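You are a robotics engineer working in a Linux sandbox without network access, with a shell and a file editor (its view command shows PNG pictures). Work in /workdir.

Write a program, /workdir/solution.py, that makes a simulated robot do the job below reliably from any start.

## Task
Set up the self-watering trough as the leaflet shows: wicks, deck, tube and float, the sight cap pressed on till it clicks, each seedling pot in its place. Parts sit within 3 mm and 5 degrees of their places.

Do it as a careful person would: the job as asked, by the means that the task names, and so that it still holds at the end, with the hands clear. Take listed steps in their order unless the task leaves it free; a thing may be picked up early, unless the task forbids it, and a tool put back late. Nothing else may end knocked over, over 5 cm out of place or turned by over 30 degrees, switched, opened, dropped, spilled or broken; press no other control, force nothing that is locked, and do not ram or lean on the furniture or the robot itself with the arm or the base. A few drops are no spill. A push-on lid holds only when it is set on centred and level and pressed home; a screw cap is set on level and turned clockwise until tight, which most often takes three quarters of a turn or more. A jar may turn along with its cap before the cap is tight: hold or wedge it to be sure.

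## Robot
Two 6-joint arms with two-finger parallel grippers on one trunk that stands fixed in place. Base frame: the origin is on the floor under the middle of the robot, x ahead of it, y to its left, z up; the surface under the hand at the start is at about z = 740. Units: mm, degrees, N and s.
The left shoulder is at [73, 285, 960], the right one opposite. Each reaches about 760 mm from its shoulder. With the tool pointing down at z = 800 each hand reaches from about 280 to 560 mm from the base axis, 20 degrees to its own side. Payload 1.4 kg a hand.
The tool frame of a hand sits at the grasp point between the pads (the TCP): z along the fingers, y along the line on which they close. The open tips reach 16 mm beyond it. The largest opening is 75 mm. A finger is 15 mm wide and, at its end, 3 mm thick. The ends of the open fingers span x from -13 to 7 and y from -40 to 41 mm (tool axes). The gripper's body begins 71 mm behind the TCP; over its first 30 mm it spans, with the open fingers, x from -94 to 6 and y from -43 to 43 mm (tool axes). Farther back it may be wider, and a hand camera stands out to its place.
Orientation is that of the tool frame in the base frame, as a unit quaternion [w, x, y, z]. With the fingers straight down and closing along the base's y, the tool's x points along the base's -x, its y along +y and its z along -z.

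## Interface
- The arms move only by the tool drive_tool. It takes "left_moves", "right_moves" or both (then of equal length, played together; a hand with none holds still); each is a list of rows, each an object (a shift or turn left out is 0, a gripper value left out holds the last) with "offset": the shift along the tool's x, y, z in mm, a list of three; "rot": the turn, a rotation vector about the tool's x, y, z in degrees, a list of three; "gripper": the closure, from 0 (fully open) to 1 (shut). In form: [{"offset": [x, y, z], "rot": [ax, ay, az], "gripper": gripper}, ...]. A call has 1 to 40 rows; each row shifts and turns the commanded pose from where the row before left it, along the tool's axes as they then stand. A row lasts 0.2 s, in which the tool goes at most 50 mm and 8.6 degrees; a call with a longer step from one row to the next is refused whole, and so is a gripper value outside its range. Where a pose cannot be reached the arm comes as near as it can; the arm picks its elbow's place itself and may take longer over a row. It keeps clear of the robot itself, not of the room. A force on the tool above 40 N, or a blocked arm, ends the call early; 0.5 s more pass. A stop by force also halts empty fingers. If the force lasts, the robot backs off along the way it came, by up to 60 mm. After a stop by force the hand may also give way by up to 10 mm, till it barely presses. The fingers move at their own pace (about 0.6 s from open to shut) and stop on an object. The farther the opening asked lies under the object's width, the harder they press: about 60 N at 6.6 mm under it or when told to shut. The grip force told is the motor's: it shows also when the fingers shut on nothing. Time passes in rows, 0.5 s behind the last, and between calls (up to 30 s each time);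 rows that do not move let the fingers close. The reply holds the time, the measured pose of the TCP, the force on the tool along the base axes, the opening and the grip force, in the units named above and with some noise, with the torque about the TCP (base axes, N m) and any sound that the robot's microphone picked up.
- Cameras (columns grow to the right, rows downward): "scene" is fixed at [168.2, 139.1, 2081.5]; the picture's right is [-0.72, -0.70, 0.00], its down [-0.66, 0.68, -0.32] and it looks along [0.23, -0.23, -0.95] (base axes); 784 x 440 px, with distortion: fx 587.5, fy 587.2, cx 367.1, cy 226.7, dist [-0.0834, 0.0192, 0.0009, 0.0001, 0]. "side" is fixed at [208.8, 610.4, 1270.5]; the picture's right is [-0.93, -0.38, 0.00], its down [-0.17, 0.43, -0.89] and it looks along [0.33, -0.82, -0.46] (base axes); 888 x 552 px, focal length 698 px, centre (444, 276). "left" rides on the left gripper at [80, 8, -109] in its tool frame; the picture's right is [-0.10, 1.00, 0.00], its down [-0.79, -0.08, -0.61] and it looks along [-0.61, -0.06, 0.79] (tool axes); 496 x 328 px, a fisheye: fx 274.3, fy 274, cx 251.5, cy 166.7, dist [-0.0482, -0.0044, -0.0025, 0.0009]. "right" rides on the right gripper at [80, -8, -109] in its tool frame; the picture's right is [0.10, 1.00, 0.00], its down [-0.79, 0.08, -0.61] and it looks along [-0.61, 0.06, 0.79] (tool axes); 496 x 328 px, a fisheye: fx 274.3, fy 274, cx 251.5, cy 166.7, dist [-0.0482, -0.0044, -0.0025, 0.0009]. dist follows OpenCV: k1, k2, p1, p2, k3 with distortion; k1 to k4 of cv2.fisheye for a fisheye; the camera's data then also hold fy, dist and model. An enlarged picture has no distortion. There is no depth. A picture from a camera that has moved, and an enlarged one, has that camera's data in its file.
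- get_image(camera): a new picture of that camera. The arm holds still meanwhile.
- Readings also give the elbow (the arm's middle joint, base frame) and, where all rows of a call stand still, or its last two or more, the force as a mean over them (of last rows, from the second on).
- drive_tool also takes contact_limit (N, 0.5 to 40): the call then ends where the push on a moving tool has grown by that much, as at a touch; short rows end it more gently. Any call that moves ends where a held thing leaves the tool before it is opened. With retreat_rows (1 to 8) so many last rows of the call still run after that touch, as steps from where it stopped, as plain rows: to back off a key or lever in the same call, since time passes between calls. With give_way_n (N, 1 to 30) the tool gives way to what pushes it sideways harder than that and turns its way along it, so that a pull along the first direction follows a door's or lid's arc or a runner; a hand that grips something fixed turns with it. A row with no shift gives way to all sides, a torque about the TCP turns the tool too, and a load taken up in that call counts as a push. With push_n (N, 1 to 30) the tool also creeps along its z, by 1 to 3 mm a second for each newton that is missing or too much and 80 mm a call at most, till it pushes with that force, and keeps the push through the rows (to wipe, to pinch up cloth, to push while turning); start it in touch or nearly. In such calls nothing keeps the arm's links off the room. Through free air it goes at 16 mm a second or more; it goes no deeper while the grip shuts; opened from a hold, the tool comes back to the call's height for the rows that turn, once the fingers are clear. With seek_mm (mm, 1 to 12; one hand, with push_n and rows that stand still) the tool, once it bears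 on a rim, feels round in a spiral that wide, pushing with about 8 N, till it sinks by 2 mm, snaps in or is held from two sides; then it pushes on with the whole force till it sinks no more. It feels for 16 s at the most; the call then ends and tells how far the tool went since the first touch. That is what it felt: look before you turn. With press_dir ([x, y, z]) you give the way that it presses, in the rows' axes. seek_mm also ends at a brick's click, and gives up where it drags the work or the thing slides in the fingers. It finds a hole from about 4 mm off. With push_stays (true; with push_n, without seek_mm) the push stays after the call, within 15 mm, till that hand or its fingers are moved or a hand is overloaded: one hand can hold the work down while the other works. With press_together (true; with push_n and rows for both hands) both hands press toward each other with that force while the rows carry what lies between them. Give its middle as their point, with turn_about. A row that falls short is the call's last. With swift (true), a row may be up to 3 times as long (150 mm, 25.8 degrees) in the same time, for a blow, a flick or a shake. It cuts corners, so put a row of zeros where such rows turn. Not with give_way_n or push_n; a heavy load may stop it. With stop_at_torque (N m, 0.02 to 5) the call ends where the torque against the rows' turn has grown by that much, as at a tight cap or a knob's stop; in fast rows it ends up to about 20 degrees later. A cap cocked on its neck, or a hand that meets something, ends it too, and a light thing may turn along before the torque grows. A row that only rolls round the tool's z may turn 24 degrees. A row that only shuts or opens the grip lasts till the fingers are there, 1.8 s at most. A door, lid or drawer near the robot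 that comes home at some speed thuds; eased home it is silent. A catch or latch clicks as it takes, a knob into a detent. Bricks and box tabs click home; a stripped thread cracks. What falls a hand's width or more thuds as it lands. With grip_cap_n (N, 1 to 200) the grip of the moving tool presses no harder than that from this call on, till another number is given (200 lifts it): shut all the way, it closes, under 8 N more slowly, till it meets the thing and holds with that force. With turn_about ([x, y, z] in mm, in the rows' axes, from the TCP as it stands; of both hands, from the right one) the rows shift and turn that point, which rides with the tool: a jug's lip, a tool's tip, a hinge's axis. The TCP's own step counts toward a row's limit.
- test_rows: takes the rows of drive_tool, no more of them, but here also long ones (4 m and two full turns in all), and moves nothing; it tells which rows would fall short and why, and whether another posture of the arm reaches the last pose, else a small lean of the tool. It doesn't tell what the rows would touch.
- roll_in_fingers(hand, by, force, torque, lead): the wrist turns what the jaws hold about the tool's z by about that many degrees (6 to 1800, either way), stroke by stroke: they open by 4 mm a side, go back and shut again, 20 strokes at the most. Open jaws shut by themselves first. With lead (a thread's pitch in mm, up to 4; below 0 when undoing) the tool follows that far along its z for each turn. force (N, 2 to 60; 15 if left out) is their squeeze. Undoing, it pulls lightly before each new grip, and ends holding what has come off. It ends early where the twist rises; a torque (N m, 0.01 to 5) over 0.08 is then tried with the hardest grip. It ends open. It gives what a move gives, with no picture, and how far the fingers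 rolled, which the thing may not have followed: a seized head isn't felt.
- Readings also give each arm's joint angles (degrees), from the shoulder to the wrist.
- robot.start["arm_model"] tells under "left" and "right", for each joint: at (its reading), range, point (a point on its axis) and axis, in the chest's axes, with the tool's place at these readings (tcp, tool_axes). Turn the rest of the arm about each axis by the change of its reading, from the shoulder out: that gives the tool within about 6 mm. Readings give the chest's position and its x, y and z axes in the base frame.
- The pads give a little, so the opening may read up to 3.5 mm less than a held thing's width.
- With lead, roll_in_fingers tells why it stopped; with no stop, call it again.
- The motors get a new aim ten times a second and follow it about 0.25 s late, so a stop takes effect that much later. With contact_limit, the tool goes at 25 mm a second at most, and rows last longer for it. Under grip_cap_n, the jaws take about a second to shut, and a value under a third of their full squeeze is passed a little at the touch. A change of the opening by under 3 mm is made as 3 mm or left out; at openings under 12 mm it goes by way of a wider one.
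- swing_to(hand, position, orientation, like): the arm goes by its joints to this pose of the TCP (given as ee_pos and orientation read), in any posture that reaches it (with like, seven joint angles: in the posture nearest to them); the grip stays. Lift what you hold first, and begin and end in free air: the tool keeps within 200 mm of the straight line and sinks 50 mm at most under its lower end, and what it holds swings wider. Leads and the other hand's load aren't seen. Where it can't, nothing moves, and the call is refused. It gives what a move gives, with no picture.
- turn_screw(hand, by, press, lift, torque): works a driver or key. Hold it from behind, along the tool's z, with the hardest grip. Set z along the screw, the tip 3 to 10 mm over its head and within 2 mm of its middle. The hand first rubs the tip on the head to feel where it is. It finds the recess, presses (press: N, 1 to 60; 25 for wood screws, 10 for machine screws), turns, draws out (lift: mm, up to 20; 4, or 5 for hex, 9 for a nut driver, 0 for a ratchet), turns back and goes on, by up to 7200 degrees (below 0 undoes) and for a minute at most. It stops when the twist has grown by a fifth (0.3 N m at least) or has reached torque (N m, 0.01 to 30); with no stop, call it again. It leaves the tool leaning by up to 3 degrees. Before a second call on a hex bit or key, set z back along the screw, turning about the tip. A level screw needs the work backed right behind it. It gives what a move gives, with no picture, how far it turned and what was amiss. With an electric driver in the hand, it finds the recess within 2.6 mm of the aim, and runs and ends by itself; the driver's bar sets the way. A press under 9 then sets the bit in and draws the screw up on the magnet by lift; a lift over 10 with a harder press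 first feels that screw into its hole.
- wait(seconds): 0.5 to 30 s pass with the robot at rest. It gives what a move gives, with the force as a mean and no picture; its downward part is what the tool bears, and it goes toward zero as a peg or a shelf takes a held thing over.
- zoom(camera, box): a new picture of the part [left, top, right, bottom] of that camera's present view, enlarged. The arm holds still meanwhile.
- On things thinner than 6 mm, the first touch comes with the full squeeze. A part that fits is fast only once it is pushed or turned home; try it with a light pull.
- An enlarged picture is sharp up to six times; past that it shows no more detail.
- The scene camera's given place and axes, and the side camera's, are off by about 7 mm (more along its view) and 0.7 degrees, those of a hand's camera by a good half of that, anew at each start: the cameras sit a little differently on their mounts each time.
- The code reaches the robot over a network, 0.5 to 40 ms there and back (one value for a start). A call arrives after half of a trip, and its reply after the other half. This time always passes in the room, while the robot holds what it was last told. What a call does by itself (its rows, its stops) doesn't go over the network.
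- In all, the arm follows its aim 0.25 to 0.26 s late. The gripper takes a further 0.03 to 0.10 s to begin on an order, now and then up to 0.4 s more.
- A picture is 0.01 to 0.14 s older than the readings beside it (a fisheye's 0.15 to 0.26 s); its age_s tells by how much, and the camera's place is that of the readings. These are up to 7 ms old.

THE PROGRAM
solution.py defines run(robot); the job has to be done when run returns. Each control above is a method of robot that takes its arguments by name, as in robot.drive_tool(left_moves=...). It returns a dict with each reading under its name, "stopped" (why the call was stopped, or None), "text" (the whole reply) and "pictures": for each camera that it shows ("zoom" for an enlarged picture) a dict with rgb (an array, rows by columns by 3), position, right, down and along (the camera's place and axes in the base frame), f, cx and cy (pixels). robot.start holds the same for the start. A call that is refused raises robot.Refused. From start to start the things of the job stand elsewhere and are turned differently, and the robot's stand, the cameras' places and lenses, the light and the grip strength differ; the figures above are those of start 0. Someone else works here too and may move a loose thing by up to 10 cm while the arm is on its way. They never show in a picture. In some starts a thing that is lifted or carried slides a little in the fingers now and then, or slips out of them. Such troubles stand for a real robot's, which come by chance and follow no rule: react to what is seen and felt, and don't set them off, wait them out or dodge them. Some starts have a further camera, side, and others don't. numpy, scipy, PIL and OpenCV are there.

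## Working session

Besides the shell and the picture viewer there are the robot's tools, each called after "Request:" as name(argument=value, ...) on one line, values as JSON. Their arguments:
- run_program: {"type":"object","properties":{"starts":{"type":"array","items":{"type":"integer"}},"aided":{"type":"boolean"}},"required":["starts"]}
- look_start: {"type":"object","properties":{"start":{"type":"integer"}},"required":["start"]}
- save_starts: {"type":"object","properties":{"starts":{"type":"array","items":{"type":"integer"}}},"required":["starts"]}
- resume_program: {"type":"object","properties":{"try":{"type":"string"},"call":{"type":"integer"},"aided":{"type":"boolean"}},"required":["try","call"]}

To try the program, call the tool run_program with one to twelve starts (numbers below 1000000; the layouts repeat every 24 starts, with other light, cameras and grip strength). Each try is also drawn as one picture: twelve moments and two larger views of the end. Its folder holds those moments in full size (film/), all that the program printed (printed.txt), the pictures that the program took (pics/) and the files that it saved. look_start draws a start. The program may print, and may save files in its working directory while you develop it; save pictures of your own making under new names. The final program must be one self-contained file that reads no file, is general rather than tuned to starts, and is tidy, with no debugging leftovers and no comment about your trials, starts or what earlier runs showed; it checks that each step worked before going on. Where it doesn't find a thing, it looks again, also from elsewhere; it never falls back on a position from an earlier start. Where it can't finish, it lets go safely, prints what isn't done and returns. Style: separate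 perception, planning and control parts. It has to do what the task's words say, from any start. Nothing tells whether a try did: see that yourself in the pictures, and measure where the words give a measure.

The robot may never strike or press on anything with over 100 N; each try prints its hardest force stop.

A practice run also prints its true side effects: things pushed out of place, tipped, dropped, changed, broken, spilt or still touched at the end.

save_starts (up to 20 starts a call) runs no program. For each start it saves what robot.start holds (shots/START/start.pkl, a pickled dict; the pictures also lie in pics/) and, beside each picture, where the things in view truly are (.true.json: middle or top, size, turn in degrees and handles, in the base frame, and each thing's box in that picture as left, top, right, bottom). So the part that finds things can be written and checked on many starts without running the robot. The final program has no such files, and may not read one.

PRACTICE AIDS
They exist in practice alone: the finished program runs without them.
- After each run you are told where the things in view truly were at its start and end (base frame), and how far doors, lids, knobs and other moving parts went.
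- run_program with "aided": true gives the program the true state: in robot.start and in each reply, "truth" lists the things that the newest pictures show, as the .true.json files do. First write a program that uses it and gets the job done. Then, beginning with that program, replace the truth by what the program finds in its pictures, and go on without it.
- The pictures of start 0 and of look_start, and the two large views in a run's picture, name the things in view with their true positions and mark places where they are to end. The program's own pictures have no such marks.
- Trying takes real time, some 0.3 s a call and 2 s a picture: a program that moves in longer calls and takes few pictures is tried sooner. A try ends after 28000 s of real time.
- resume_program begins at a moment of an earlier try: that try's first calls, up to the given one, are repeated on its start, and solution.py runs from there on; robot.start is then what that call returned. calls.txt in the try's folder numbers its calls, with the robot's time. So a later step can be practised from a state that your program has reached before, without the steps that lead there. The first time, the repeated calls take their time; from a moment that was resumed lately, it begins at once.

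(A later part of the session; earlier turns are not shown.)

```bash
cd /workdir; cat src/f_plan.py src/e_teyes.py
```

```text
# ======================================================================================
# Planning: free space, the hops of a part to its seat, and the arm's ways
# ======================================================================================

FAR = 25.0          # clearances count up to this
HOP_COST = 3.0
FULL_GAP = 75.0
TRAVEL = TABLE + 110      # a travelling hand and its load stay above this height, clear of any part wherever it stands
DETOURS = ((0, 0), (35, 0), (70, 0), (0, -50), (70, -50), (35, 60), (110, 0), (110, 60), (170, 140))      # higher, farther back
TRUNK = (60, 0, 0, 112, 440, 0, 876)      # the prism round the robot's own body that the hands must stay out of


class Room:
    """The obstacles: the table, the known things and the clutter of unknown ones."""

    def __init__(self, things, clutter):
        self.prisms = [TRUNK] + [p for t in things if t.kind is not LEAFLET for p in t.kind.prisms(t.pose)]
        self.wedges = [hull(t.corners) for t in things if t.kind is LEAFLET]
        self.clutter = clutter

    def distance(self, points, table=True):
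        flat = points.reshape(-1, 3)
        d = np.minimum(flat[:, 2] - TABLE if table else np.inf, self.clutter.distance(flat))
        for planes in self.wedges:
            d = np.minimum(d, (flat @ planes[:, :3].T + planes[:, 3]).max(1))
        low = np.flatnonzero(flat[:, 2] < max(p[-1] for p in self.prisms) + 2 * FAR)
        x, y, z = flat[low].T.copy()
        for px, py, yaw, a, b, r, top in self.prisms:
            c, s = direction(yaw)[:2]
            k = np.flatnonzero((np.abs(x - px) < a * abs(c) + b * abs(s) + r + 2 * FAR)
                               & (np.abs(y - py) < a * abs(s) + b * abs(c) + r + 2 * FAR) & (z < top + 2 * FAR))
            dx, dy = x[k] - px, y[k] - py
            u, v, up = np.abs(dx * c + dy * s) - a, np.abs(dy * c - dx * s) - b, z[k] - top
            side = np.hypot(np.maximum(u, 0), np.maximum(v, 0)) + np.minimum(np.maximum(u, v), 0) - r
            apart = np.hypot(np.maximum(side, 0), np.maximum(up, 0)) + np.minimum(np.maximum(side, up), 0)
            d[low[k]] = np.minimum(d[low[k]], apart)
        return d.reshape(points.shape[:-1])

    def clearance(self, poses, balls, table=True):
        """How far the balls, carried by each of the poses, keep from everything."""
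        points = balls[:, :3] @ poses[..., :3, :3].swapaxes(-1, -2) + poses[..., None, :3, 3]
        return np.minimum((self.distance(points, table) - balls[:, 3]).min(-1), FAR)

    def arm_clearance(self, arm, q, balls):
        """The same for a hand at these joint angles; the wrist's motor and the upper arm near the camera count too."""
        poses, points, axes = arm.chain(q)
        motor = self.distance(points[..., 4, :] - 66 * axes[..., 4, :]) - 52
        camera, upper = poses[..., :3, :] @ (85, 0, -116, 1) - points[..., 1, :], unit(points[..., 2, :] - points[..., 1, :])
        beside = camera - upper * np.clip((camera * upper).sum(-1, keepdims=True), -60, arm.UPPER[2])
        return np.min([self.clearance(poses, balls), motor, np.linalg.norm(beside, axis=-1) - 78], axis=0)


class Site:
    """Where a part is taken or left: its pose, how high it must rise from there, and the fingers' play round it."""

    def __init__(self, pose, rise=30.0, play=6.0, penalty=0.0, seat=None, drop=0.0):
        self.pose, self.rise, self.play, self.penalty, self.seat, self.drop = pose, rise, play, penalty, seat, drop

    def spins(self, kind):
        """The part's poses that look alike here."""
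        if not kind.round:
            return self.pose[None]
        if self.pose[2, 2] > 0.7:
            return self.pose @ frame(about(2, np.arange(0, 360, 10) - heading(self.pose[:3, 0])))
        return self.pose @ frame(about(2, heading(self.pose[2, :2]) + np.arange(0, 360, 12)))


class Seat:
    """A part's place in the thing that guides it there.

    `gates` are the heights over that place at which the part's foot meets an opening, of which one may be `snug`;
    `drops` are the heights at which it may be let go, each with a penalty.
    """

    def __init__(self, guide, x, z, gates, rise, play, drops, snug=None):
        self.guide, self.local, self.gates, self.snug = guide, frame(None, (x, 0, z)), gates, snug
        self.rise, self.play, self.drops = rise, play, drops

    @property
    def pose(self):
        return self.guide.pose @ self.local

    def sites(self):
        return [Site(shifted(self.pose, drop * UP), self.rise - drop, self.play, penalty, self, drop) for drop, penalty in self.drops]

    def outline(self, thing):
        """Points round the held part and what shows the place that it is to enter."""
        if self.guide.kind is TROUGH:
            return self.guide.corners
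        mouth = [apply(self.pose, ring_points(thing.kind.radius + 12, self.gates[0] + dz, n=8)) for dz in (-20, 0)]
        return np.vstack([thing.corners, *mouth])

    def offset(self, thing):
        """How far the part's foot, or either end of a long part, is off to the side."""
        feet = np.array([(0, 0, 0)] if thing.kind.round else [(-125, 0, 0), (125, 0, 0)])
        return np.hypot(*(apply(inv(self.pose) @ thing.pose, feet) - feet).T[:2]).max()

    def lean(self, thing):
        return angle_between(self.pose[:3, 2], thing.pose[:3, 2])

    def height(self, thing):
        return (inv(self.pose) @ thing.pose)[2, 3]

    def holds(self, thing):
        """Whether the part sits in this place."""
        middle = apply(inv(self.pose) @ thing.pose, thing.kind.shape.centre) - thing.kind.shape.centre
        return np.linalg.norm(middle) < 3.0 and self.lean(thing) < (5.0 if thing.kind.round else 1.5)


class Hop:
    """One pick and place: the hand, its grasp, the two sites and the tool's poses there."""

    def __init__(self, hand, grasp, source, target, take, leave):
        self.hand, self.grasp, self.source, self.target, self.take, self.leave = hand, grasp, source, target, take, leave


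def opening(grasp, site):
    return min(grasp.width + 2 * site.play, FULL_GAP)


def hold_costs(room, arm, poses, gap, rise):
    """How awkward each of the tool poses is, from 0 to infinity (blocked or out of reach)."""
    cost = np.full(poses.shape[:-2], np.inf)
    q, slack = arm.solve(poses)
    slack = np.minimum(slack, arm.solve(shifted(poses, np.multiply.outer(rise, UP)))[1])
    roll = np.arcsin(np.clip(poses[..., 2, 1], -1, 1)) / DEG
    ok = (slack > 2.5) & (poses[..., 2, 2] < -0.3) & (np.abs(roll) < 30)
    if ok.any():
        clear = room.arm_clearance(arm, q[ok], hand_balls(gap))
        awkward = (np.maximum(9 - clear, 0) / 3.5) ** 2 + (np.maximum(9 - slack[ok], 0) / 4) ** 2 + (roll[ok] / 15) ** 2
        awkward += 8 * np.maximum(1.5 - clear, 0) + (q[ok][:, 4] / 45) ** 2 + (q[ok][:, 5] / 130) ** 2
        cost[ok] = np.where(clear > -3, awkward, np.inf)
    return cost


def site_costs(room, options, kind, sites):
    """For each site and each option (hand, grasp): the least cost of holding the part there, and the tool's pose for it."""
    costs, poses = np.full((len(sites), len(options)), np.inf), np.zeros((len(sites), len(options), 4, 4))
    spins = [site.spins(kind) for site in sites]
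    for key in {(len(s), site.play) for s, site in zip(spins, sites)}:
        group = [i for i, site in enumerate(sites) if (len(spins[i]), site.play) == key]
        parts, rise = np.array([spins[i] for i in group]), np.array([[sites[i].rise] for i in group])
        for k, (hand, grasp) in enumerate(options):
            tools = parts @ grasp.pose
            cost = hold_costs(room, hand.arm, tools, opening(grasp, sites[group[0]]), rise)
            best = np.arange(len(group)), cost.argmin(1)
            costs[group, k], poses[group, k] = cost[best] + grasp.penalty / 2, tools[best]
    return costs + np.array([site.penalty for site in sites]).reshape(-1, 1), poses


def resting_sites(room, kind, lying, nearest):
    """Free places on the table, not nearer to the robot than x = `nearest`, where a part can wait."""
    spots = np.array([(x, y, TABLE) for x in np.arange(nearest, 620, 25) for y in range(-600, 601, 25)], float)
    spots = spots[room.clutter.on_table(spots[:, None] + ring_points(35, 0, n=8)).all(1)]
    turns = [np.eye(3)] if kind.round else about(2, np.arange(0, 360, 15))
    if lying:
        turns = about(2, np.arange(0, 360, 30)) @ about(1, 90)
    sites = []
    for R in turns:
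        poses = frame(R, spots + lying * (UP * (kind.radius + kind.spare) - R[:, 2] * kind.height / 2))
        footprint = apply(frame(R), kind.corners()) + poses[:, None, :3, 3]
        clear = room.clearance(poses, kind.balls(), table=False) * room.clutter.on_table(footprint).all(1)
        chosen = []
        for i in np.argsort(-clear, kind="stable"):
            if clear[i] > (20 if kind.round else 10) and all(np.abs(spots[i] - spots[j]).max() > (70 if lying else 45) for j in chosen):
                chosen.append(i)
        sites += [Site(poses[i], penalty=((FAR - clear[i]) / 12) ** 2 + 3 * (kind is FLOAT and not lying)) for i in chosen]
    return sites


def sources_of(room, thing):
    """The thing's site. One that lies may also be taken askew, and either way round if its ends are alike."""
    kind, rises = thing.kind, np.arange(30.0, 100, 10)
    rise = rises[(room.clearance(shifted(thing.pose, np.outer(rises, UP)), kind.balls(), table=False) > 3).argmax()]
    if not thing.lying:
        return [Site(thing.pose, rise, play, (7 - play) / 3) for play in (7.0, 4.0)]
    ways = [(0, 7.0, 0), (0, 4.0, 1)] + [(skew, 5 + abs(skew) / 7, 3 + abs(skew) / 2) for skew in (-20, -12, 12, 20)]
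    return [Site(shifted(kind.turned_round(thing.pose, turn + skew), max(kind.spare, 2 * bool(skew)) * UP), rise, play, penalty)
            for turn in (0, 180)[:1 + kind.reversible] for skew, play, penalty in ways]


def best_route(room, options, kind, sources, targets, stops=()):
    """The cheapest hops from a source to a target, by way of up to three of the stops: (cost, hops)."""
    sites = [*sources, *stops, *targets]
    costs, poses = site_costs(room, options, kind, sites)
    total = np.r_[np.zeros(len(sources)), np.full(len(sites) - len(sources), np.inf)]
    routes, best = [[] for _ in sites], (np.inf, [])
    for _ in range(4 if stops else 1):
        taking = total[:, None] + costs
        taking[len(sites) - len(targets):] = np.inf
        origin = taking.argmin(0)
        leaving = taking.min(0) + costs + HOP_COST
        total, option = leaving.min(1), leaving.argmin(1)
        routes = [routes[origin[k]] + [Hop(*options[k], sites[origin[k]], sites[i], poses[origin[k], k], poses[i, k])]
                  for i, k in enumerate(option)]
        end = len(sites) - len(targets) + total[-len(targets):].argmin()
        if total[end] < best[0]:
            best = total[end], routes[end]
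    return best


def climb(arm, q, level, pull):
    """Joint angles on a straight way up to a height, drawn back by `pull` or as far as the arm's reach needs."""
    pose = arm.pose(q)
    inward = unit((arm.base - pose[:3, 3]) * (1, 1, 0))
    for back in range(pull, pull + 160, 10):
        shift = max(level - pose[2, 3], 0) * UP + back * inward
        path, slack = arm.solve(shifted(pose, np.outer(np.linspace(0, 1, 2 + int(np.linalg.norm(shift) / 20)), shift)))
        if slack.min() > min(slack[0], 3) - 0.5:
            return path
    return q[None]


def find_way(room, arm, start, goal, balls):
    """Joint angles from start to goal: the lowest way that keeps clear, or else the one that keeps clearest."""
    ways, ends = [], arm.pose([start, goal])
    hang = max(pose[2, 3] - (apply(pose, balls[:, :3])[:, 2] - balls[:, 3]).min() for pose in ends)
    direct = [(0, 0)] * int(np.linalg.norm((ends[0] - ends[1])[:2, 3]) < 70)
    for level, pull in direct + [(TRAVEL + hang + up, pull) for up, pull in DETOURS]:
        up, down = climb(arm, start, level, pull), climb(arm, goal, level, pull)[::-1]
        across = np.linspace(up[-1], down[0], 2 + int(np.abs(up[-1] - down[0]).max() / 3))
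        path = np.vstack([up, across, down])
        clear, tips = room.arm_clearance(arm, path, balls), arm.pose(path)[:, :3, 3]
        along = np.r_[0, np.cumsum(np.linalg.norm(np.diff(tips, axis=0), axis=1))]
        wanted = np.minimum(FAR - 1, np.minimum(clear[0] + 0.2 * along, clear[-1] + 0.2 * (along[-1] - along)) - 2)
        ways.append((min((clear - wanted).min(), 0), path))
    return max(ways, key=lambda way: way[0])[1]


def hover_pose(room, arm, pose, rise, balls):
    """A pose above a grasp from which the hand's camera sees the part: a tilted hand also stands back."""
    back = -pose[:3, 2] * (1, 1, 0) * (pose[2, 0] < 0)
    poses = shifted(pose, np.array([up * UP + share * rise * back for up in (rise, rise + 25, 30) for share in (0.9, 0.5, 0)]))
    q, slack = arm.solve(poses)
    worth = np.minimum(room.arm_clearance(arm, q, balls), 12) - 100 * (slack < 1) - 0.5 * np.arange(len(poses))
    return poses[worth.argmax()]


class Planner:
    """Decides what to move next so that a part gets to its seat."""

    GOOD = 2 * HOP_COST + 2

    def __init__(self, bench, hands):
        self.bench, self.hands = bench, hands

    def room(self, *without):
        return Room(self.bench.standing(without), self.bench.clutter)

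    def options(self, kind):
        return list(itertools.product(self.hands, kind.grasps))

    def stops(self, room, thing, lying=False):
        """Free places for the thing to stand; also to lie, if it lies already or that is asked for."""
        ways = (True, False) if thing.kind.round and (lying or thing.lying) else (False,)
        return [site for way in ways for site in resting_sites(room, thing.kind, way, self.bench.clutter.front + 45)]

    def route(self, thing, targets, *without, direct=False):
        room, options = self.room(thing, *without), self.options(thing.kind)
        cost, hops = best_route(room, options, thing.kind, sources_of(room, thing), targets)
        if cost > self.GOOD and not direct:
            cost, hops = best_route(room, options, thing.kind, sources_of(room, thing), targets, self.stops(room, thing))
        return cost, hops

    def next_hop(self, things, targets):
        """Which of the things (or what is in its way) to move, and how: (thing, hop), or None."""
        thing = min(things, key=lambda t: self.route(t, targets, direct=True)[0]) if len(things) > 1 else things[0]
        cost, hops = self.route(thing, targets)
        if cost > self.GOOD + HOP_COST:
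            movable = [t for t in self.bench.standing([thing]) if t.state == "loose" and t.kind.grasps and t.kind is not FLOAT]
            free_cost, free_hops = self.route(thing, targets, *movable)
            blockers = [t for t in movable if self._margin([t], free_hops) < 6]
            if blockers and free_cost + 1.5 * HOP_COST * len(blockers) < cost:
                cost_away, blocker, away = min((self._clearing(t, thing, free_hops) for t in blockers), key=lambda r: r[0])
                if free_cost + cost_away < cost:
                    return blocker, away[0]
        return (thing, hops[0]) if hops else None

    def placing(self, thing, hand, sites):
        """The best of the sites for a part as it sits in the hand, and the tool's pose there; None if there is none."""
        grasp = Grasp(np.eye(3), 0, hand.gap, 0)
        grasp.pose = inv(thing.local)
        costs, poses = site_costs(self.room(), [(hand, grasp)], thing.kind, sites)
        return (sites[costs.argmin()], poses[costs.argmin(), 0]) if np.isfinite(costs).any() else None

    def viewpoints(self, hands, points, distance, *without):
        """Up to three (hand, tool pose) from which a hand's camera sees the points, from different sides; the best first."""
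        room, target, views = self.room(), points.mean(0), []
        turn, tilt, slope, farther = np.array(list(itertools.product(
            (0, 45, -45, 90, -90), range(-15, 60, 5), (0.45, 0.2), (1, 1.2, 1.45)))).T
        for hand in hands:
            R = tool_rotation(heading(target - hand.arm.base) + turn, tilt)
            sights = unit(R[:, :, 2] - slope[:, None] * R[:, :, 0])
            eyes = target - sights * distance * farther[:, None]
            poses = frame(R, eyes - R @ hand.camera.local[:3, 3])
            q, slack = hand.arm.solve(poses)
            costs = (np.arccos(-sights[:, 2]) / DEG / 35) ** 2 + np.abs(turn) / 120 + 2 * farther - 2 * slope + (q[:, 4] / 45) ** 2
            good = np.flatnonzero(slack > 5)
            good = good[np.argsort(costs[good])[:120]]
            views += [(costs[i] + 8 * self.bench.hidden_share(points, eyes[i], without), sights[i], hand, poses[i])
                      for i in good[room.arm_clearance(hand.arm, q[good], hand_balls(FULL_GAP)) >= FAR]]
        chosen = []
        for view in sorted(views, key=lambda v: v[0]):
            if len(chosen) < 3 and all(angle_between(view[1], other[1]) > 20 for other in chosen):
                chosen.append(view)
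        return [view[2:] for view in chosen]

    def search_places(self, thing):
        """Where to look for a lost thing: where it was last, at the trough, and then all over the table."""
        grid = np.array([(x, y, TABLE) for x in range(330, 760, 140) for y in range(-640, 641, 160)], float)
        known = [(*t.middle[:2], TABLE) for t in (thing, self.bench.trough) if t.middle[2] > TABLE]
        first = np.array(known[0] if known else grid.mean(0))
        ends = [apply(self.bench.trough.pose, (x, 0, 0)) for x in (-60, 60) if self.bench.trough.state == "loose"]
        return [first] + sorted([*ends, *grid], key=lambda p: np.linalg.norm(p - first) - 200 * any(p is end for end in ends))

    def _margin(self, things, hops):
        """How far the hands keep from the things at the ends of the hops."""
        room = Room(things, self.bench.clutter)
        return min([room.clearance(pose, hand_balls(opening(hop.grasp, site)), table=False)
                    for hop in hops for pose, site in ((hop.take, hop.source), (hop.leave, hop.target))], default=FAR)

    def _clearing(self, blocker, thing, hops):
        """The cheapest way to set a blocker aside: (cost, blocker, hops)."""
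        room = self.room(blocker)
        busy = np.vstack([apply(pose, [(0, 0, 0), (85, 0, -116), (-50, 0, -76)]) for hop in hops for pose in (hop.take, hop.leave)]
                         + [apply(self.bench.trough.pose, [(x, 0, 0) for x in (-100, 0, 100)])])
        sites = resting_sites(room, blocker.kind, blocker.lying, self.bench.clutter.front + 45)
        for site in sites:
            apart = np.linalg.norm((busy - site.pose[:3, 3])[:, :2], axis=1).min()
            site.penalty += (max(170 - apart, 0) / 40) ** 2 + (np.linalg.norm(site.pose[:3, 3] - blocker.middle) / 300) ** 2
        cost, away = best_route(room, self.options(blocker.kind), blocker.kind, sources_of(room, blocker), sites) if sites else (np.inf, [])
        return cost, blocker, away


# ======================================================================================
# Perception: asking the cameras
# ======================================================================================

class Eyes:
    """Takes pictures and brings the bench up to date from them."""

    def __init__(self, robot, bench, hands):
        self.bench, self.belief, self.hands = bench, bench.belief, hands
        self.scene = Camera(robot, "scene", Belief())
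        self.overhead = self.last_survey = None

    def survey(self):
        """Looks over the whole table with the scene camera, in tiles that are fine enough for the small parts."""
        n = int(np.clip(np.ceil((self.scene.pose[2, 3] - TABLE) / self.scene.lens["f"] / 1.3), 2, 4))
        tile = self.scene.size / n
        view = plan_view([self.scene.zoom(tile * corner - tile / 30, tile * corner + tile * 31 / 30)
                          for corner in itertools.product(range(n), repeat=2)])
        self.overhead = self.overhead or Node(self.belief, None, view.told, variances((7, 7, 12), 0.7))
        self.last_survey = self.bench.survey(self.overhead, view, [hand.outline() for hand in self.hands])
        self.map_clutter()

    def map_clutter(self):
        self.last_survey.eye = self.overhead.pose
        self.bench.clutter = Clutter(self.last_survey)

    def find_fingers(self, hand):
        """Measures where the hand's camera sits from the outline of the empty fingers."""
        view = hand.camera.look_at(apply(hand.pose, [(0, 0, 12), (-10, 0, -40)]), hand.gap / 2 + 14)
        fit = fit_shape(view, finger_outline(hand.gap), *self.belief.expect(hand.camera, hand.tool))
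        if fit and fit.found > 0.6:
            self.belief.update(hand.camera, hand.tool, fit)
        return bool(fit) and fit.found > 0.6

    def picture(self, hand, things, margin):
        """A picture that shows the things whole."""
        return hand.camera.look_at(np.vstack([t.corners for t in things]), margin)

    def screens(self, hand, thing):
        """What may hide the thing from the hand's camera."""
        back, others = inv(hand.camera.pose), [t for t in self.bench.things if t.state != "lost" and t is not thing]
        doubt = [0.6 + 2 * np.sqrt(np.trace(self.belief.expect(thing, t)[1][:3, :3]) / 3) for t in others]
        return [(hand_shape(round(hand.gap * 2) / 2), back @ hand.pose, 0.8)] + [
            (t.kind.screen, back @ t.pose, min(grow, 3)) for t, grow in zip(others, doubt)
            if np.linalg.norm(t.middle - thing.middle) < 220 + t.kind.radius]

    def in_sight(self, hand, view, thing):
        """How many of the thing's edge samples the picture should show."""
        return len(Samples(view, thing.kind.shape, inv(hand.camera.pose) @ thing.pose, self.screens(hand, thing)))

    def measure(self, hand, view, thing):
        """Fits the thing in a picture. True: found; False: it isn't there; None: too little of it is in sight."""
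        if self.in_sight(hand, view, thing) < 14:
            return None
        screens = self.screens(hand, thing)
        T, covariance = self.belief.expect(hand.camera, thing)
        best = moved = None
        for share, enough in ((0.05, 0.75), (1, 0.6), (12, 1)):
            shaken = share * thing.shake()
            fit = fit_shape(view, thing.kind.shape, T, 1.5 * covariance + shaken, screens)
            if fit and fit.count >= 14 and (not best or fit.score > best.score + 0.04):
                best, moved = fit.blurred(variances(0.08, 0.08)), shaken
            if best and best.found >= enough:
                break
        surprising = best and best.surprise(T, covariance) > 20
        if not best or best.found < thing.kind.evidence + 0.1 * surprising:
            return False
        if surprising:
            thing.doubt(moved + (thing.state == "loose") * level_variances(thing.pose, (40, 40, 0), (0, 0, 10)))
        self.belief.update(hand.camera, thing, best)
        return True

    def check_ends(self, hand, view, thing):
        """Turns the thing's estimate round if the picture shows it the other way round."""
        shape, screens, turned = thing.kind.shape, self.screens(hand, thing), thing.kind.turned_round(thing.pose)
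        T, covariance = self.belief.expect(hand.camera, thing)
        flip, covariance = inv(thing.pose) @ turned, 1.5 * covariance + thing.shake()
        fits = [fit_shape(view, shape, T @ F, adjoint(inv(F)) @ covariance @ adjoint(inv(F)).T, screens) for F in (np.eye(4), flip)]
        if all(fits):
            T = fits[0].pose if fits[0].score > fits[1].score else fits[1].pose @ flip
            kept, changed = (fit_shape(view, shape, pose, variances(1, 0.5), screens) for pose in (T, T @ flip))
            if kept and changed and changed.found > 0.6 and changed.score > kept.score + 0.03:
                thing.rest(turned, 6, 3)

    def search(self, hand, thing, point, within, guesses=()):
        """Looks for a lost thing at some guessed poses, and lying or standing anywhere round a point."""
        kind, view = thing.kind, hand.camera.look_at(ring_points(within + 20, 0, n=8) + point, 15)
        for other in self.bench.neighbours(point, within):
            self.measure(hand, view, self.bench.stand_in(other))
        eye = hand.camera.pose
        screens = [(hand_shape(FULL_GAP), inv(eye) @ hand.pose, 0.8)] + [
            (t.kind.screen, inv(eye) @ t.pose, 1.5) for t in self.bench.standing()]
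        rough = sweep(view, eye, kind.shape, fallen_poses(kind), self.bench.perches(kind, point, within),
                      lambda pose, spots: (spots, np.zeros(len(spots))), 3)
        poses, fits = distinct(rough, kind, 3, 21), []
        poses += [kind.turned_round(pose) for pose in poses if kind.two_ended]
        for pose, in_sight in [(pose, 0) for pose in guesses] + [(pose, 0.6) for pose in poses]:
            T, covariance = inv(eye) @ pose, level_variances(pose, (4, 4, 7), (6, 6, 4))
            fit = fit_shape(view, kind.shape, T, covariance, screens)
            if (fit and fit.count >= 25 and fit.seen > in_sight and fit.found > 0.65 and fit.score > 0.3 and fit.surprise(T, covariance) < 15
                    and thing.refutations(eye @ fit.pose) < 2 and self.bench.fits_with(thing, eye @ fit.pose)):
                fits.append(fit)
        if fits:
            fit = max(fits, key=lambda f: f.score + 0.1 * f.seen)
            thing.put(None, eye @ fit.pose, variances(8, 10))
            thing.state, thing.sighted, thing.concealed = "loose", False, True
            self.belief.update(hand.camera, thing, fit.blurred(variances(1, 1)))
            self.last_survey.explain(kind, thing.pose)
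            self.map_clutter()
        return bool(fits)
```

```bash
cd /workdir; cat src/e_survey.py; cat dev/log.py
```

```text
# ======================================================================================
# Perception: finding things on the table
# ======================================================================================

PIXEL = 1.2                                   # mm on the table for a pixel of the plan view
CORNER, EXTENT = np.array([100.0, 820.0]), np.array([860.0, 1640.0])     # its nearest left corner, and its size


def plan_view(views):
    """Joins pictures from one place into the view of a camera there that looks straight down."""
    eye = views[0].told[:3, 3]
    f, size = (eye[2] - TABLE) / PIXEL, tuple((EXTENT / PIXEL).astype(int))
    centre = (eye[:2] - CORNER) * (1, -1) / PIXEL
    axes = np.diag([1.0, -1.0, -1.0])
    total, weight = np.zeros((*size[::-1], 3), np.float32), np.full((*size[::-1], 1), 1e-9, np.float32)
    for view in views:
        lens = np.array([[view.f, 0, view.centre[0]], [0, view.f, view.centre[1]], [0, 0, 1]])
        H = lens @ view.told[:3, :3].T @ axes @ np.array([[1, 0, -centre[0]], [0, 1, -centre[1]], [0, 0, f]])
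        inside = cv2.distanceTransform(np.pad(np.ones(view.size[::-1] - 2, np.uint8), 1), cv2.DIST_L1, 3)
        image, inside = (cv2.warpPerspective(a.astype(np.float32), H, size, flags=cv2.INTER_LINEAR | cv2.WARP_INVERSE_MAP)
                         for a in (view.rgb, inside))
        shared = (inside > 2) & (weight[..., 0] > 4)
        if shared.sum() > 500:
            image *= (total[shared] / weight[shared]).mean(0) / image[shared].mean(0)
        total += image * inside[..., None] ** 2
        weight += inside[..., None] ** 2
    rgb = np.clip(total / weight, 0, 255).astype(np.uint8)
    return View(dict(rgb=rgb, f=f, cx=centre[0] + 0.5, cy=centre[1] + 0.5, position=eye, right=axes[0], down=axes[1], along=axes[2]))


def disc(radius):
    return cv2.getStructuringElement(cv2.MORPH_ELLIPSE, (2 * int(radius / PIXEL) + 1,) * 2)


def main_patch(mask):
    """The largest connected patch of a plan view's mask in front of the robot."""
    count, labels = cv2.connectedComponents(mask.astype(np.uint8), connectivity=4)
    middle = labels[len(labels) // 6:-len(labels) // 6, int(230 / PIXEL):int(600 / PIXEL)]
    return labels == 1 + np.bincount(middle.ravel(), minlength=count + 2)[1:].argmax()


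def lookup(image, pixels):
    x, y = np.moveaxis(np.rint(pixels).astype(int), -1, 0)
    return image[np.clip(y, 0, image.shape[0] - 1), np.clip(x, 0, image.shape[1] - 1)]


def resting_poses(kind, lying):
    """The ways that a part can rest on the table over the origin."""
    if not kind.round:
        turns = {LEAFLET: (224, 320), BLOCK: (0, 180)}.get(kind, (0, 360))
        return frame(about(2, np.arange(*turns, 4)), TABLE * UP)
    if not lying:
        return frame(None, TABLE * UP)[None]
    turns = about(2, np.arange(0, 180 if kind.reversible else 360, 6)) @ about(1, 90)
    return frame(turns, (TABLE + kind.radius) * UP - turns[..., 2] * kind.height / 2)


def fallen_poses(kind):
    """The same for a part that may also lean on something."""
    if not kind.round:
        return resting_poses(kind, False)
    leans = ((0, 360), (14, 45), (75, 8), (90, 6), (105, 8))[:5 - kind.reversible]
    turns = np.array([about(2, turn) @ about(1, lean) for lean, step in leans for turn in range(0, 360, step)])
    lowest = (turns[:, 2] @ kind.corners().T).min(1)
    return frame(turns, np.outer(TABLE - lowest, UP) - turns[..., 2] * (1, 1, 0) * kind.height / 2)


def sweep(view, eye, shape, poses, spots, plausible, blur):
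    """Scores a shape's edges for every pose moved to every spot; gives the best (score, pose) of each neighbourhood.

    `plausible` gives, for a pose, the spots that are worth scoring and a head start for each. `eye` is the camera's pose.
    """
    found, back = [], inv(eye)
    for pose in poses:
        worth, bonus = plausible(pose, spots)
        cells = (worth[:, :2] // 160) @ (100, 1)
        for cell in np.unique(cells):
            here = worth[cells == cell]
            middle = here.mean(0)
            T = back @ shifted(pose, middle)
            samples = Samples(view, shape, T, ())
            if len(samples) < 8:
                continue
            some = np.linspace(0, len(samples) - 1, min(len(samples), 70)).astype(int)
            pixels = view.project(apply(T, samples.points[some]) + ((here - middle) @ eye[:3, :3])[:, None])
            scores = saturate(view.response(pixels, samples.normals[some], samples.cues[some], blur)).mean(1)
            scores += bonus[cells == cell]
            for _ in range(4):
                best = scores.argmax()
                found.append((scores[best], shifted(pose, here[best])))
                scores[np.linalg.norm(here - here[best], axis=1) < 15] = -1
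    return sorted(found, key=lambda item: -item[0])


def distinct(rough, kind, tries, count):
    """The best `count` poses of a sweep that differ from each other, with up to `tries` of them at one place."""
    poses, tried = [], np.zeros((0, 2, 3))
    for _, pose in rough:
        marks = apply(pose, [UP * kind.height / 2, kind.corners()[0]])
        apart = np.linalg.norm(tried - marks, axis=2)
        if (apart[:, 0] < 25).sum() < tries and (apart[:, 1] > 10).all():
            poses, tried = poses + [pose], np.vstack([tried, marks[None]])
            if len(poses) == count:
                break
    return poses


def spots_round(point, within, step):
    """A grid at height 0 round a point, as far as the table may extend."""
    spots = np.stack(np.meshgrid(np.arange(170, 860, step), np.arange(-760, 760, step), 0.0), -1).reshape(-1, 3)
    return spots[np.linalg.norm(spots[:, :2] - point[:2], axis=1) < within]


def opened(mask, radius):
    return cv2.morphologyEx(mask.astype(np.uint8), cv2.MORPH_OPEN, disc(radius)) > 0


class Survey:
    """Finds parts in a plan view, one after the other; what is left over is clutter."""

    def __init__(self, view, eye):
        self.view, self.eye = view, eye
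        gx, gy = view.slopes(1.2)
        self.plain = opened((np.sqrt((gx ** 2 + gy ** 2).mean(2)) < 0.085) & (view.rgb.max(2) > 0), 5)
        self.bare = main_patch(self.plain)
        self.unexplained = ~self.bare & (view.rgb.max(2) > 0)
        self.shaded = np.zeros(self.bare.shape, bool)
        self.known = []

    def pixels(self, points):
        return self.view.project(apply(inv(self.eye), points))

    def silhouette(self, kind, pose, margin):
        mask = np.zeros(self.bare.shape, np.uint8)
        cv2.fillConvexPoly(mask, cv2.convexHull(np.rint(self.pixels(apply(pose, kind.corners()))).astype(np.int32)), 1)
        return cv2.dilate(mask, disc(margin)) > 0

    def explain(self, kind, pose):
        self.known.append((kind.shape, inv(self.eye) @ pose, 0.5))
        self.unexplained &= ~self.silhouette(kind, pose, 4)
        self.shaded |= self.silhouette(kind, pose, 22)

    def overlook(self, points, radius):
        """Leaves out what lies behind a thick line through the points, such as an arm."""
        mask = np.zeros(self.bare.shape, np.uint8)
        width = 2 * radius * self.view.f / apply(inv(self.eye), points)[:, 2].min()
        cv2.polylines(mask, [np.rint(self.pixels(points)).astype(np.int32)], False, 1, int(width))
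        self.unexplained &= mask == 0

    def _plausible(self, kind, mask, pose, spots):
        """A part lies where the mask is, with some bare table and little that is unexplained round it."""
        def share(points, of=mask):
            return lookup(of, self.pixels(points + spots[:, None])).mean(1)
        if kind.round:
            inside = apply(pose, np.outer((0.1, 0.3, 0.6, 0.9), UP * kind.steps[0][1]))
            outside, most = ring_points(kind.radius + 35, 0, n=12) + inside.mean(0), 0.55
            least, bare = (0.2, 0.3) if kind is CAP else (0.4, 0.1)
            spots = spots[share(outside, self.bare) > bare]
        else:
            x, y, a, b, _ = kind.slabs[0]
            rim = np.array([(i, j, 0) for i in (-1, -0.5, 0, 0.5, 1) for j in (-1, 1)] + [(-1, 0, 0), (1, 0, 0)])
            inside, outside = (apply(pose, rim * (a, b, 0) + np.sign(rim) * margin + (x, y, 0)) for margin in (-3, 25))
            least, most = 0.65, 0.75
            spots = spots[share(inside[4:6]) > 0]
        spots = spots[share(inside) > least]
        spots = spots[share(outside) < most]
        return spots, (0.1 if kind.round else 0.4) * (share(inside) - share(outside))

    def alone(self, kind, pose):
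        """The share of bare table round a part at this pose."""
        return lookup(self.bare, self.pixels(ring_points(kind.radius + 35, 0, n=12) + apply(pose, kind.shape.centre))).mean()

    def fit(self, kind, pose, covariance):
        return fit_shape(self.view, kind.far_shape, inv(self.eye) @ pose, covariance, self.known)

    def candidates(self, kind, poses, near, within):
        """Fits of the part's shape within some distance of a point."""
        mask = opened(self.unexplained, 2) if kind.round else self.unexplained
        step, tries = (1.5, 6) if kind is CAP else (2.0, 2) if kind.round else (5.0, 3)
        spots = spots_round(near, within, step)
        small = opened(mask & ~opened(mask, kind.radius + 25), 2) if kind.round else mask
        spots = spots[lookup(cv2.dilate(small.astype(np.uint8), disc(9)), self.pixels(spots + TABLE * UP)) > 0]
        rough = sweep(self.view, self.eye, kind.far_shape, poses, spots,
                      lambda *a: self._plausible(kind, mask, *a), 1.5 if kind.round else 3)
        fits = [self.fit(kind, pose, level_variances(pose, (step, step, 8), (0.6, 0.6, 4)))
                for pose in distinct(rough, kind, tries, tries * (8 if kind.round else 3))]
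        fits = sorted((f for f in fits if f and f.seen > 0.4), key=lambda f: -f.score)
        for pose in [kind.turned_round(self.eye @ f.pose) for f in fits[:2] if kind.two_ended]:
            fits.append(self.fit(kind, pose, level_variances(pose, (6, 6, 4) if kind.round else 2, (0.6, 0.6, 3))))
        return [f for f in fits if f]


class Clutter:
    """The things that the survey left unexplained, as heaps that are the higher the wider they are."""

    CELL = 6.0

    def __init__(self, survey):
        self.origin = np.array([CORNER[0], CORNER[1] - EXTENT[1], TABLE])
        spots = self.origin + self.CELL * np.moveaxis(np.indices((*(EXTENT / self.CELL).astype(int), 1)), 0, -1)[:, :, 0]
        pixels = survey.pixels(spots)
        free = main_patch(survey.plain | survey.shaded)
        self.table = lookup(free, pixels)
        front = np.median(ndimage.binary_erosion(self.table, iterations=2).argmax(0)) + 2
        heaps = lookup(opened(~free & survey.unexplained, 6), pixels)
        heaps[:int(front)] = self.table[:int(front)] = False
        self.front = self.origin[0] + self.CELL * front
        heaps[-1] = True
        height = np.where(heaps, np.minimum(80 + 1.5 * self.CELL * ndimage.distance_transform_edt(heaps), 300), -1)
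        self.field = self.CELL * ndimage.distance_transform_edt(self.CELL * np.arange(60) > height[..., None]).astype(np.float32)

    def _cells(self, points):
        return np.clip(np.rint((points - self.origin) / self.CELL).astype(int), 0, np.array(self.field.shape) - 1)

    def distance(self, points):
        return self.field[tuple(self._cells(points).T)]

    def on_table(self, points):
        return self.table[tuple(np.moveaxis(self._cells(points), -1, 0)[:2])]


class Thing(Node):
    """One part. Its state is "lost", "loose", "held" or "seated"."""

    def __init__(self, belief, kind):
        super().__init__(belief, None, np.eye(4), variances(1, 1))
        self.kind, self.state, self.place = kind, "lost", None
        self.refuted = []          # places where it seemed to be, but wasn't
        self.sighted = self.rechecked = False      # a hand has seen it where it is; a hand has missed it once
        self.concealed = False                     # the scene camera doesn't show it

    @property
    def middle(self):
        return apply(self.pose, self.kind.shape.centre)

    @property
    def corners(self):
        return apply(self.pose, self.kind.corners())

    @property
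    def top(self):
        return max(prism[-1] for prism in self.kind.prisms(self.pose))

    @property
    def lying(self):
        return self.pose[2, 2] < 0.7

    def rest(self, pose, shift, turn):
        """Sets the part down on the table, to within `shift` mm and `turn` degrees."""
        lean = 2.0 if self.kind is FLOAT or pose[2, 2] < 0.7 else 0.25
        self.put(None, pose, level_variances(pose, (shift, shift, 0.4 + lean / 2), (lean, lean, turn)))
        self.state, self.concealed = "loose", False

    def lose(self):
        """Keeps the last known pose only as a place to begin the search."""
        self.put(None, self.pose, variances(1, 1))
        self.state = "lost"

    def refute(self, weight):
        """Gives up the estimate, and notes with some weight that this place may have been a false find."""
        self.refuted.append((self.middle, weight))
        self.lose()

    def refutations(self, pose):
        """How much speaks against finding the part at about this pose."""
        return sum(weight for place, weight in self.refuted if np.linalg.norm(apply(pose, self.kind.shape.centre) - place) < 25)

    def grip(self, tool, grasp):
        """Hands the part over to a tool whose pads have centred and squared it."""
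        T = inv(tool.pose) @ self.pose
        pads = frame(None, Grasp.PAD)
        width, centre = grasp.pose[:3, 1], apply(grasp.pose, Grasp.PAD)
        across = T[:3, :3] @ width
        if self.kind.round and abs(width[2]) < 0.5:
            square = turn_onto(T[:3, 2], T[:3, 2] * (1, 0, 1))
        else:
            square = turn_onto(across, (0, np.sign(across[1]), 0))
        T = pads @ frame(square) @ inv(pads) @ T
        self.state = "held"
        self.put(tool, shifted(T, -apply(T, centre) * (0, 1, 0)), variances(0.25, 0.4))
        self.doubt(self.shake() / 4)

    def seat(self, seat):
        self.put(seat.guide, seat.local, variances((0.8, 0.8, 0.6), 1.0 if self.kind.round else 0.3))
        self.state, self.place = "seated", seat

    def shake(self):
        """How the part may have moved unnoticed, as the covariance of its twist."""
        if self.state == "held":
            A = adjoint(inv(self.local) @ frame(None, Grasp.PAD))
            return A @ variances((2, 0.3, 2), (1, 4, 1)) @ A.T
        if self.state == "seated":
            return variances((0.7, 0.7, 1.5), 1.2 if self.kind.round else 0.5)
        lean = 1.0 if self.kind is FLOAT or self.lying else 0.1
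        return level_variances(self.pose, (2.5, 2.5, 0.1), (lean, lean, 4 if self.kind.round else 1))

    def in_full_view(self, camera, view):
        X = apply(inv(camera.pose), self.corners)
        return bool(view.holds(view.project(X)).all() and (X[:, 2] > 20).all())


class Bench:
    """All that is known of the things on the table."""

    SURE = {TROUGH: 0.3, LEAFLET: 0.35, BLOCK: 0.4, DECK: 0.45, CAP: 0.2, TUBE: 0.36, WICK: 0.42, FLOAT: 0.36}

    def __init__(self):
        self.belief = Belief()
        kinds = [TROUGH, LEAFLET, DECK, BLOCK, FLOAT, *POTS.values(), TUBE, WICK, WICK, WICK, CAP]
        self.things = [Thing(self.belief, kind) for kind in kinds]
        self.trough, self.leaflet, self.deck, self.block, self.float, *pots, self.tube = self.things[:9]
        self.pots, self.wicks, self.cap = dict(zip(POTS, pots)), self.things[9:12], self.things[12]
        self.clutter = None

    @property
    def landmark(self):
        """What best shows where the trough is."""
        return self.deck if self.deck.state == "seated" else self.trough

    def stand_in(self, thing):
        return self.landmark if thing is self.trough else thing

    def either_way(self, thing):
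        """Whether the thing's ends may be mistaken; a trough with parts in it can't have turned round unnoticed."""
        filled = thing is self.trough and any(t.state == "seated" for t in self.things)
        return thing.kind.two_ended and not filled

    def standing(self, without=()):
        return [t for t in self.things if t.state in ("loose", "seated") and t not in without]

    def neighbours(self, point, within):
        """The loose things round a point, the largest first."""
        near = [t for t in self.standing([self.leaflet])
                if t.state == "loose" and np.linalg.norm(t.middle - point) < within + t.kind.radius]
        return sorted(near, key=lambda t: -t.kind.radius)

    def fits_with(self, thing, pose):
        """Whether a pose agrees with what is known: the place isn't taken, and a filled trough hasn't turned round."""
        middle = apply(pose, thing.kind.shape.centre)
        if thing is self.trough:
            return self.either_way(thing) or pose[:3, 0] @ thing.pose[:3, 0] > 0
        if self.leaflet.state != "lost" and (np.abs(apply(inv(self.leaflet.pose), middle)[:2] - (0, 150)) < (210, 150)).all():
            return False
        return not any(np.linalg.norm((t.middle - middle)[:2]) < 11 for t in self.standing()
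                       if t.kind is thing.kind or {t.kind, thing.kind} == {WICK, FLOAT})

    def hidden_share(self, points, eye, without):
        """The share of the points that other things hide from an eye."""
        hidden = [t.kind.screen.hides(apply(inv(t.pose), points), apply(inv(t.pose), eye), 1.0) for t in self.standing(without)]
        return np.any(hidden, axis=0).mean()

    def perches(self, kind, point, within):
        """Spots round a point, with their heights over the table, on which a part may have come to rest."""
        spots = spots_round(point, within, 3.0 if kind.round else 6.0)
        perches, inside = [spots], (LEDGE + PLATE,) if self.deck.state == "seated" else (FLOOR + 3, 30, RIM)
        for base, half, levels in ((self.trough, (135, 40), inside), (self.block, (115, 22), (BLOCK.height,))):
            over = np.abs(apply(inv(base.pose), spots)[:, :2]) < np.array(half) + (0 if kind.round else 90)
            perches += [spots[over.all(1)] + level * UP for level in levels if base.state == "loose"]
        return np.vstack(perches)

    def survey(self, viewer, view, arms):
        """Brings all things up to date from a plan view; `arms` are the joints' places of the arms in it."""
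        survey = Survey(view, viewer.pose)
        for points in arms:
            survey.overlook(points, 70)
        for thing in self.standing():
            if thing.state == "loose" and not thing.concealed and not self._confirm(survey, viewer, thing):
                thing.lose()
        for thing in self.things:
            if thing.state == "lost":
                self._search(survey, viewer, thing)
            if thing.state in ("loose", "seated") and (thing.state == "loose" or self.trough.state == "loose"):
                survey.explain(thing.kind, thing.pose)
        return survey

    def _confirm(self, survey, viewer, thing):
        """Whether the thing still is where it was."""
        thing.doubt(level_variances(thing.pose, (1, 1, 0), (0, 0, 0.5)))
        T, covariance = self.belief.expect(viewer, thing)
        screens = [(t.kind.shape, inv(viewer.pose) @ t.pose, 1.0) for t in self.standing([thing])]
        fit = fit_shape(survey.view, thing.kind.far_shape, T, covariance + variances(1, 0.5), screens)
        return bool(fit) and (fit.score > 0.85 * self.SURE.get(thing.kind, 0.27) or fit.seen < 0.25)

    def _search(self, survey, viewer, thing):
        kind, least = thing.kind, self.SURE.get(thing.kind, 0.27)
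        if kind is not TROUGH and self.trough.state == "lost":
            return
        near, within = (np.array([500.0, 0, 0]), 900) if kind is TROUGH else (self.trough.middle, 620)
        if kind is LEAFLET:
            near, within = near + (290, 0, 0), 300
        attempts = [lambda: self._in_block(survey)] if kind is FLOAT and self.block.state == "loose" else []
        for lying in ((True, False) if kind is CAP else (False, True) if kind.round else (False,)):
            attempts.append(lambda lying=lying: survey.candidates(kind, resting_poses(kind, lying), near, within))
        for attempt in attempts:
            fits = [(fit, survey.eye @ fit.pose) for fit in attempt() if fit and fit.score > least]
            fits = [(fit.score + 0.1 * survey.alone(kind, pose) - 0.1 * (np.linalg.norm(pose[:2, 3] - near[:2]) / 620) ** 2, fit)
                    for fit, pose in fits if thing.refutations(pose) < 1 and self.fits_with(thing, pose)]
            if fits:
                return self._adopt(survey, viewer, thing, max(fits, key=lambda f: f[0])[1])

    def _in_block(self, survey):
        """Fits of the float in the block's holes."""
        poses = [self.block.pose @ frame(None, (x, 0, 5)) for x in (-43, 43)]
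        return [fit_shape(survey.view, FLOAT.shape, inv(survey.eye) @ pose, variances((2, 2, 1), (2, 2, 0.1)),
                          [(BLOCK.shape, inv(survey.eye) @ self.block.pose, -3)]) for pose in poses]

    def _adopt(self, survey, viewer, thing, fit):
        pose, kind = survey.eye @ fit.pose, thing.kind
        if kind.round and pose[2, 2] < 0.7:
            pose = frame(turn_onto(pose[:3, 2], pose[:3, 2] * (1, 1, 0)) @ pose[:3, :3], (*pose[:2, 3], TABLE + kind.radius))
        else:
            in_block = kind is FLOAT and self.block.state == "loose" and np.linalg.norm(pose[:2, 3] - self.block.middle[:2]) < 55
            pose = flat_pose(*pose[:2, 3], TABLE + 5 * in_block, heading(pose[:3, 0]))
        thing.rest(pose, 30, 10)
        thing.sighted = False
        self.belief.update(viewer, thing, fit.blurred(variances((0.7, 0.7, 3), (3, 3, 0.7))))
        survey.eye = viewer.pose
import pickle as _pk, time as _time, traceback as _tb, io as _io, zlib as _zl, base64 as _b64
np.set_printoptions(precision=2,suppress=True,linewidth=200)
_F=open('out.txt','w'); _S=dict(n=0,calls=0,truth=[],job=None,t0=_time.time())
def P(*a): print(*a,file=_F,flush=True)
def _dg(d): return d/np.r_[1,1,1,DEG,DEG,DEG]
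_fit=fit_shape
def fit_shape(view,shape,T,cov,screens=()):
    f=_fit(view,shape,T,cov,screens); l=_S.get('last')
    if not l or not l[-1] or (f and f.count>=14 and f.score>l[-1].score+0.04): _S['last']=(view,shape,T,cov,screens,f)
    return f
_measure=Eyes.measure
def _m(self,hand,view,thing):
    _S['last']=None; before=thing.pose; T0,c0=self.belief.expect(hand.camera,thing); r=_measure(self,hand,view,thing)
    if _S['last']:
        _,shape,T,cov,screens,f=_S['last']; _S['n']+=1; n=_S['n']
        d=(hand.camera.pose[:3,:3]@(f.pose[:3,3]-T0[:3,3])) if f else None
        P(f"  m{n} c{view.call} {thing.kind.name}/{thing.state} {r}",f"n{f.count} found {f.found:.2f} score {f.score:.2f} sur {f.surprise(T0,c0):.0f} d {d} lean {angle_between(f.pose[:3,2],T0[:3,2]):.1f} at {thing.pose[:3,3].round()}" if f else '')
        _pk.dump(dict(call=view.call,f=view.f,centre=view.centre,kind=thing.kind.name,T=T,cov=cov,fit=f and f.pose,gap=hand.gap,cam=hand.camera.pose,tool=hand.pose,
            screens=[(next((t.kind.name for t in self.bench.things if t.kind.screen is s),'hand'),p,g) for s,p,g in screens]),_M); _M.flush()
    else: P(f"  m- c{view.call} {thing.kind.name}/{thing.state} None")
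    return r
_M=open('meas.pkl','wb')
Eyes.measure=_m
_zoom=Camera.zoom
def _z(self,*a):
    v=_zoom(self,*a); v.call=_S['calls']; open('zooms.txt','a').write(f'{v.call}\n'); return v
Camera.zoom=_z
def _trace(cls,name,fmt=lambda *a,**k:'',after=None):
    if not hasattr(cls,name): return
    f=getattr(cls,name)
    def g(self,*a,**k):
        if fmt: P(f"{name} [c{_S['calls']} {_time.time()-_S['t0']:.0f}s]",fmt(self,*a,**k))
        r=f(self,*a,**k)
        if after: P(f"   {name} c{_S['calls']} ->",r,after(self,*a,**k))
        return r
    setattr(cls,name,g)
def _tl(T): return f"az {heading(-T[:3,0]):.0f} tilt {-np.arctan2(T[2,0],-T[2,2])/DEG:.0f} at {T[:3,3].round()}"
def _rel(seat,thing):
    T=inv(seat.pose)@thing.pose; return f"rel {seat.pose[:3,:3]@T[:3,3]} off {seat.offset(thing):.2f} lean {seat.lean(thing):.1f}"
_trace(Handler,'approach',lambda s,t,h:f"{t.kind.name} {h.hand.side} {_tl(h.take)} -> {_tl(h.leave)} {'seat' if h.target.seat else 'stop'}")
_trace(Handler,'take',lambda s,t,h:f"{t.kind.name} {h.hand.side} {_tl(h.take)} w {h.grasp.width} play {h.source.play}",lambda s,t,h:f"gap {h.hand.gap} slip {_dg(twist_between(inv(h.grasp.pose),t.local))}")
_trace(Handler,'insert',lambda s,h,si:f"{_tl(h.pose)} drop {si.drop:.0f} gap {h.gap}")
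_trace(Handler,'set_down',lambda s,h,si:f"{_tl(h.pose)} gap {h.gap}")
_trace(Handler,'look_in',None,lambda s,h,se:_rel(se,h.held))
_trace(Handler,'lower',None,lambda s,h,se,z,w=0:f"to {z} w{w} {_rel(se,h.held)} F {h.force}")
_trace(Hand,'bear',None,lambda s,st,p:f"load {st[-1][1]} miss {apply(s.pose,p)-apply(st[-1][0],p)} turn {_dg(twist_between(st[-1][0],s.pose))[3:]} F {s.force}")
_trace(Handler,'sits',None,lambda s,h,v,t:f"{t.kind.name} {_rel(t.place,t)}")
_trace(Eyes,'find_fingers',None,lambda s,h:h.side)
_trace(Handler,'sight',lambda s,h,t:t.kind.name)
_trace(Eyes,'search',None,lambda s,h,t,p,*a:f'{t.kind.name} round {p} at {t.middle} axis {t.pose[:3,2]}')
_trace(Handler,'release',lambda s,h,si:f"F {h.force}")
_trace(Eyes,'survey',after=lambda s:[t.kind.name for t in s.bench.things if t.state=='lost'])
_settle=Hand.settle
def _st(self,pose,*a,**k):
    c=_S['calls']; r=_settle(self,pose,*a,**k); d=twist_between(self.pose,pose)
    P(f"    settle {_S['calls']-c} left {self.pose[:3,:3]@d[:3]} {np.linalg.norm(d[3:])/DEG:.1f} F {self.force}")
    return r
Hand.settle=_st
_D=open('drive.pkl','wb')
_drive=Hand.drive
def _dr(self,path,*a,**k):
    q0=self.arm.solve(self.tool.told)[0]; r=_drive(self,path,*a,**k)
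    _pk.dump(dict(call=_S['calls'],side=self.side,q0=q0,goal=path[-1],n=len(path),told=self.tool.told,aim=self.aim,lead=self.lead.state.copy(),force=self.force,torque=self.reply[self.side+'_torque'],k=k),_D); _D.flush()
    if not r and not self.reply['stopped']: P('   SHORT',_S['calls'],self.reply['text'][-300:])
    return r
Hand.drive=_dr
class _Rob:
    def __init__(s,r): s.r=r; s.start=r.start; s.Refused=r.Refused
    def __getattr__(s,n):
        def call(**k):
            _S['calls']+=1; r=getattr(s.r,n)(**k)
            if r.get('stopped'): P('   STOP',_S['calls'],r['stopped'])
            odd=[l for l in r['text'].split('\n') if not l.startswith(('time:','left_','right_','chest ','left joints','right joints','stops so far')) and l.strip()]
            if odd and n!='zoom': P('   TEXT',_S['calls'],odd)
            if r.get('truth'): _S['truth']=r['truth']
            return r
        return call
_KINDS={k.name:k for k in (TROUGH,LEAFLET,BLOCK,WICK,DECK,TUBE,FLOAT,CAP,*POTS.values())}
_CLS={c.__name__:c for c in list(globals().values()) if isinstance(c,type)}
class _Pk(_pk.Pickler):
    def persistent_id(s,o):
        if isinstance(o,Kind): return ('kind',o.name)
        if isinstance(o,_Rob): return ('rob',)
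        if isinstance(o,type) and _CLS.get(o.__name__) is o and o.__module__==Job.__module__: return ('cls',o.__name__)
        if isinstance(o,View): return ('view',o.f,o.centre,o.told,o.size)
        if o is _S['rob'].Refused: return ('refused',)
        if isinstance(o,np.ndarray) and o.size>1e6 and o.dtype==np.float32: return ('field',np.minimum(o,250).astype(np.uint8).tobytes(),o.shape)
        if isinstance(o,np.ndarray) and o.ndim==3 and o.dtype==np.uint8: return ('pic',o.shape)
class _Un(_pk.Unpickler):
    def persistent_load(s,p):
        if p[0]=='field': return np.frombuffer(p[1],np.uint8).reshape(p[2]).astype(np.float32)
        if p[0]=='refused': return _S['rob'].Refused
        if p[0]=='view':
            v=View.__new__(View); v.f,v.centre,v.told,v.size=p[1:]; return v
        if p[0]=='pic': return np.zeros(p[1],np.uint8)
        return {'kind':lambda:_KINDS[p[1]],'rob':lambda:_S['rob'],'cls':lambda:_CLS[p[1]],'none':lambda:None}[p[0]]()
def checkpoint(tag):
    b=_io.BytesIO(); _Pk(b).dump((_S['job'],_S['calls'])); open(f"ck{_S['calls']}",'wb').write(_zl.compress(b.getvalue())); P('CHECKPOINT',_S['calls'],tag)
def _ck(cls,name):
    f=getattr(cls,name)
    def g(self,*a,**k):
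        checkpoint(name); return f(self,*a,**k)
    setattr(cls,name,g)
_ck(Job,'advance')
_init=Job.__init__
def _ji(self,robot): _init(self,robot); _S['job']=self
Job.__init__=_ji
_run=run
_print=print
def print(*a,**k):
    if 'file' not in k: _print('!!',*a,file=_F,flush=True)
    _print(*a,**k)
STATE=None
def resumed(job): job.work(); job.finish()
def run(robot):
    _S['rob']=_Rob(robot)
    try:
        if STATE:
            _S['job'],_S['calls']=_Un(_io.BytesIO(_zl.decompress(_b64.b64decode(STATE)))).load(); resumed(_S['job'])
        else: _run(_S['rob'])
    except Exception: P(_tb.format_exc()); _print(_tb.format_exc()[-400:])
    P('END',_S['calls'],round(_time.time()-_S['t0']),'s, cpu',round(_time.process_time()))
```

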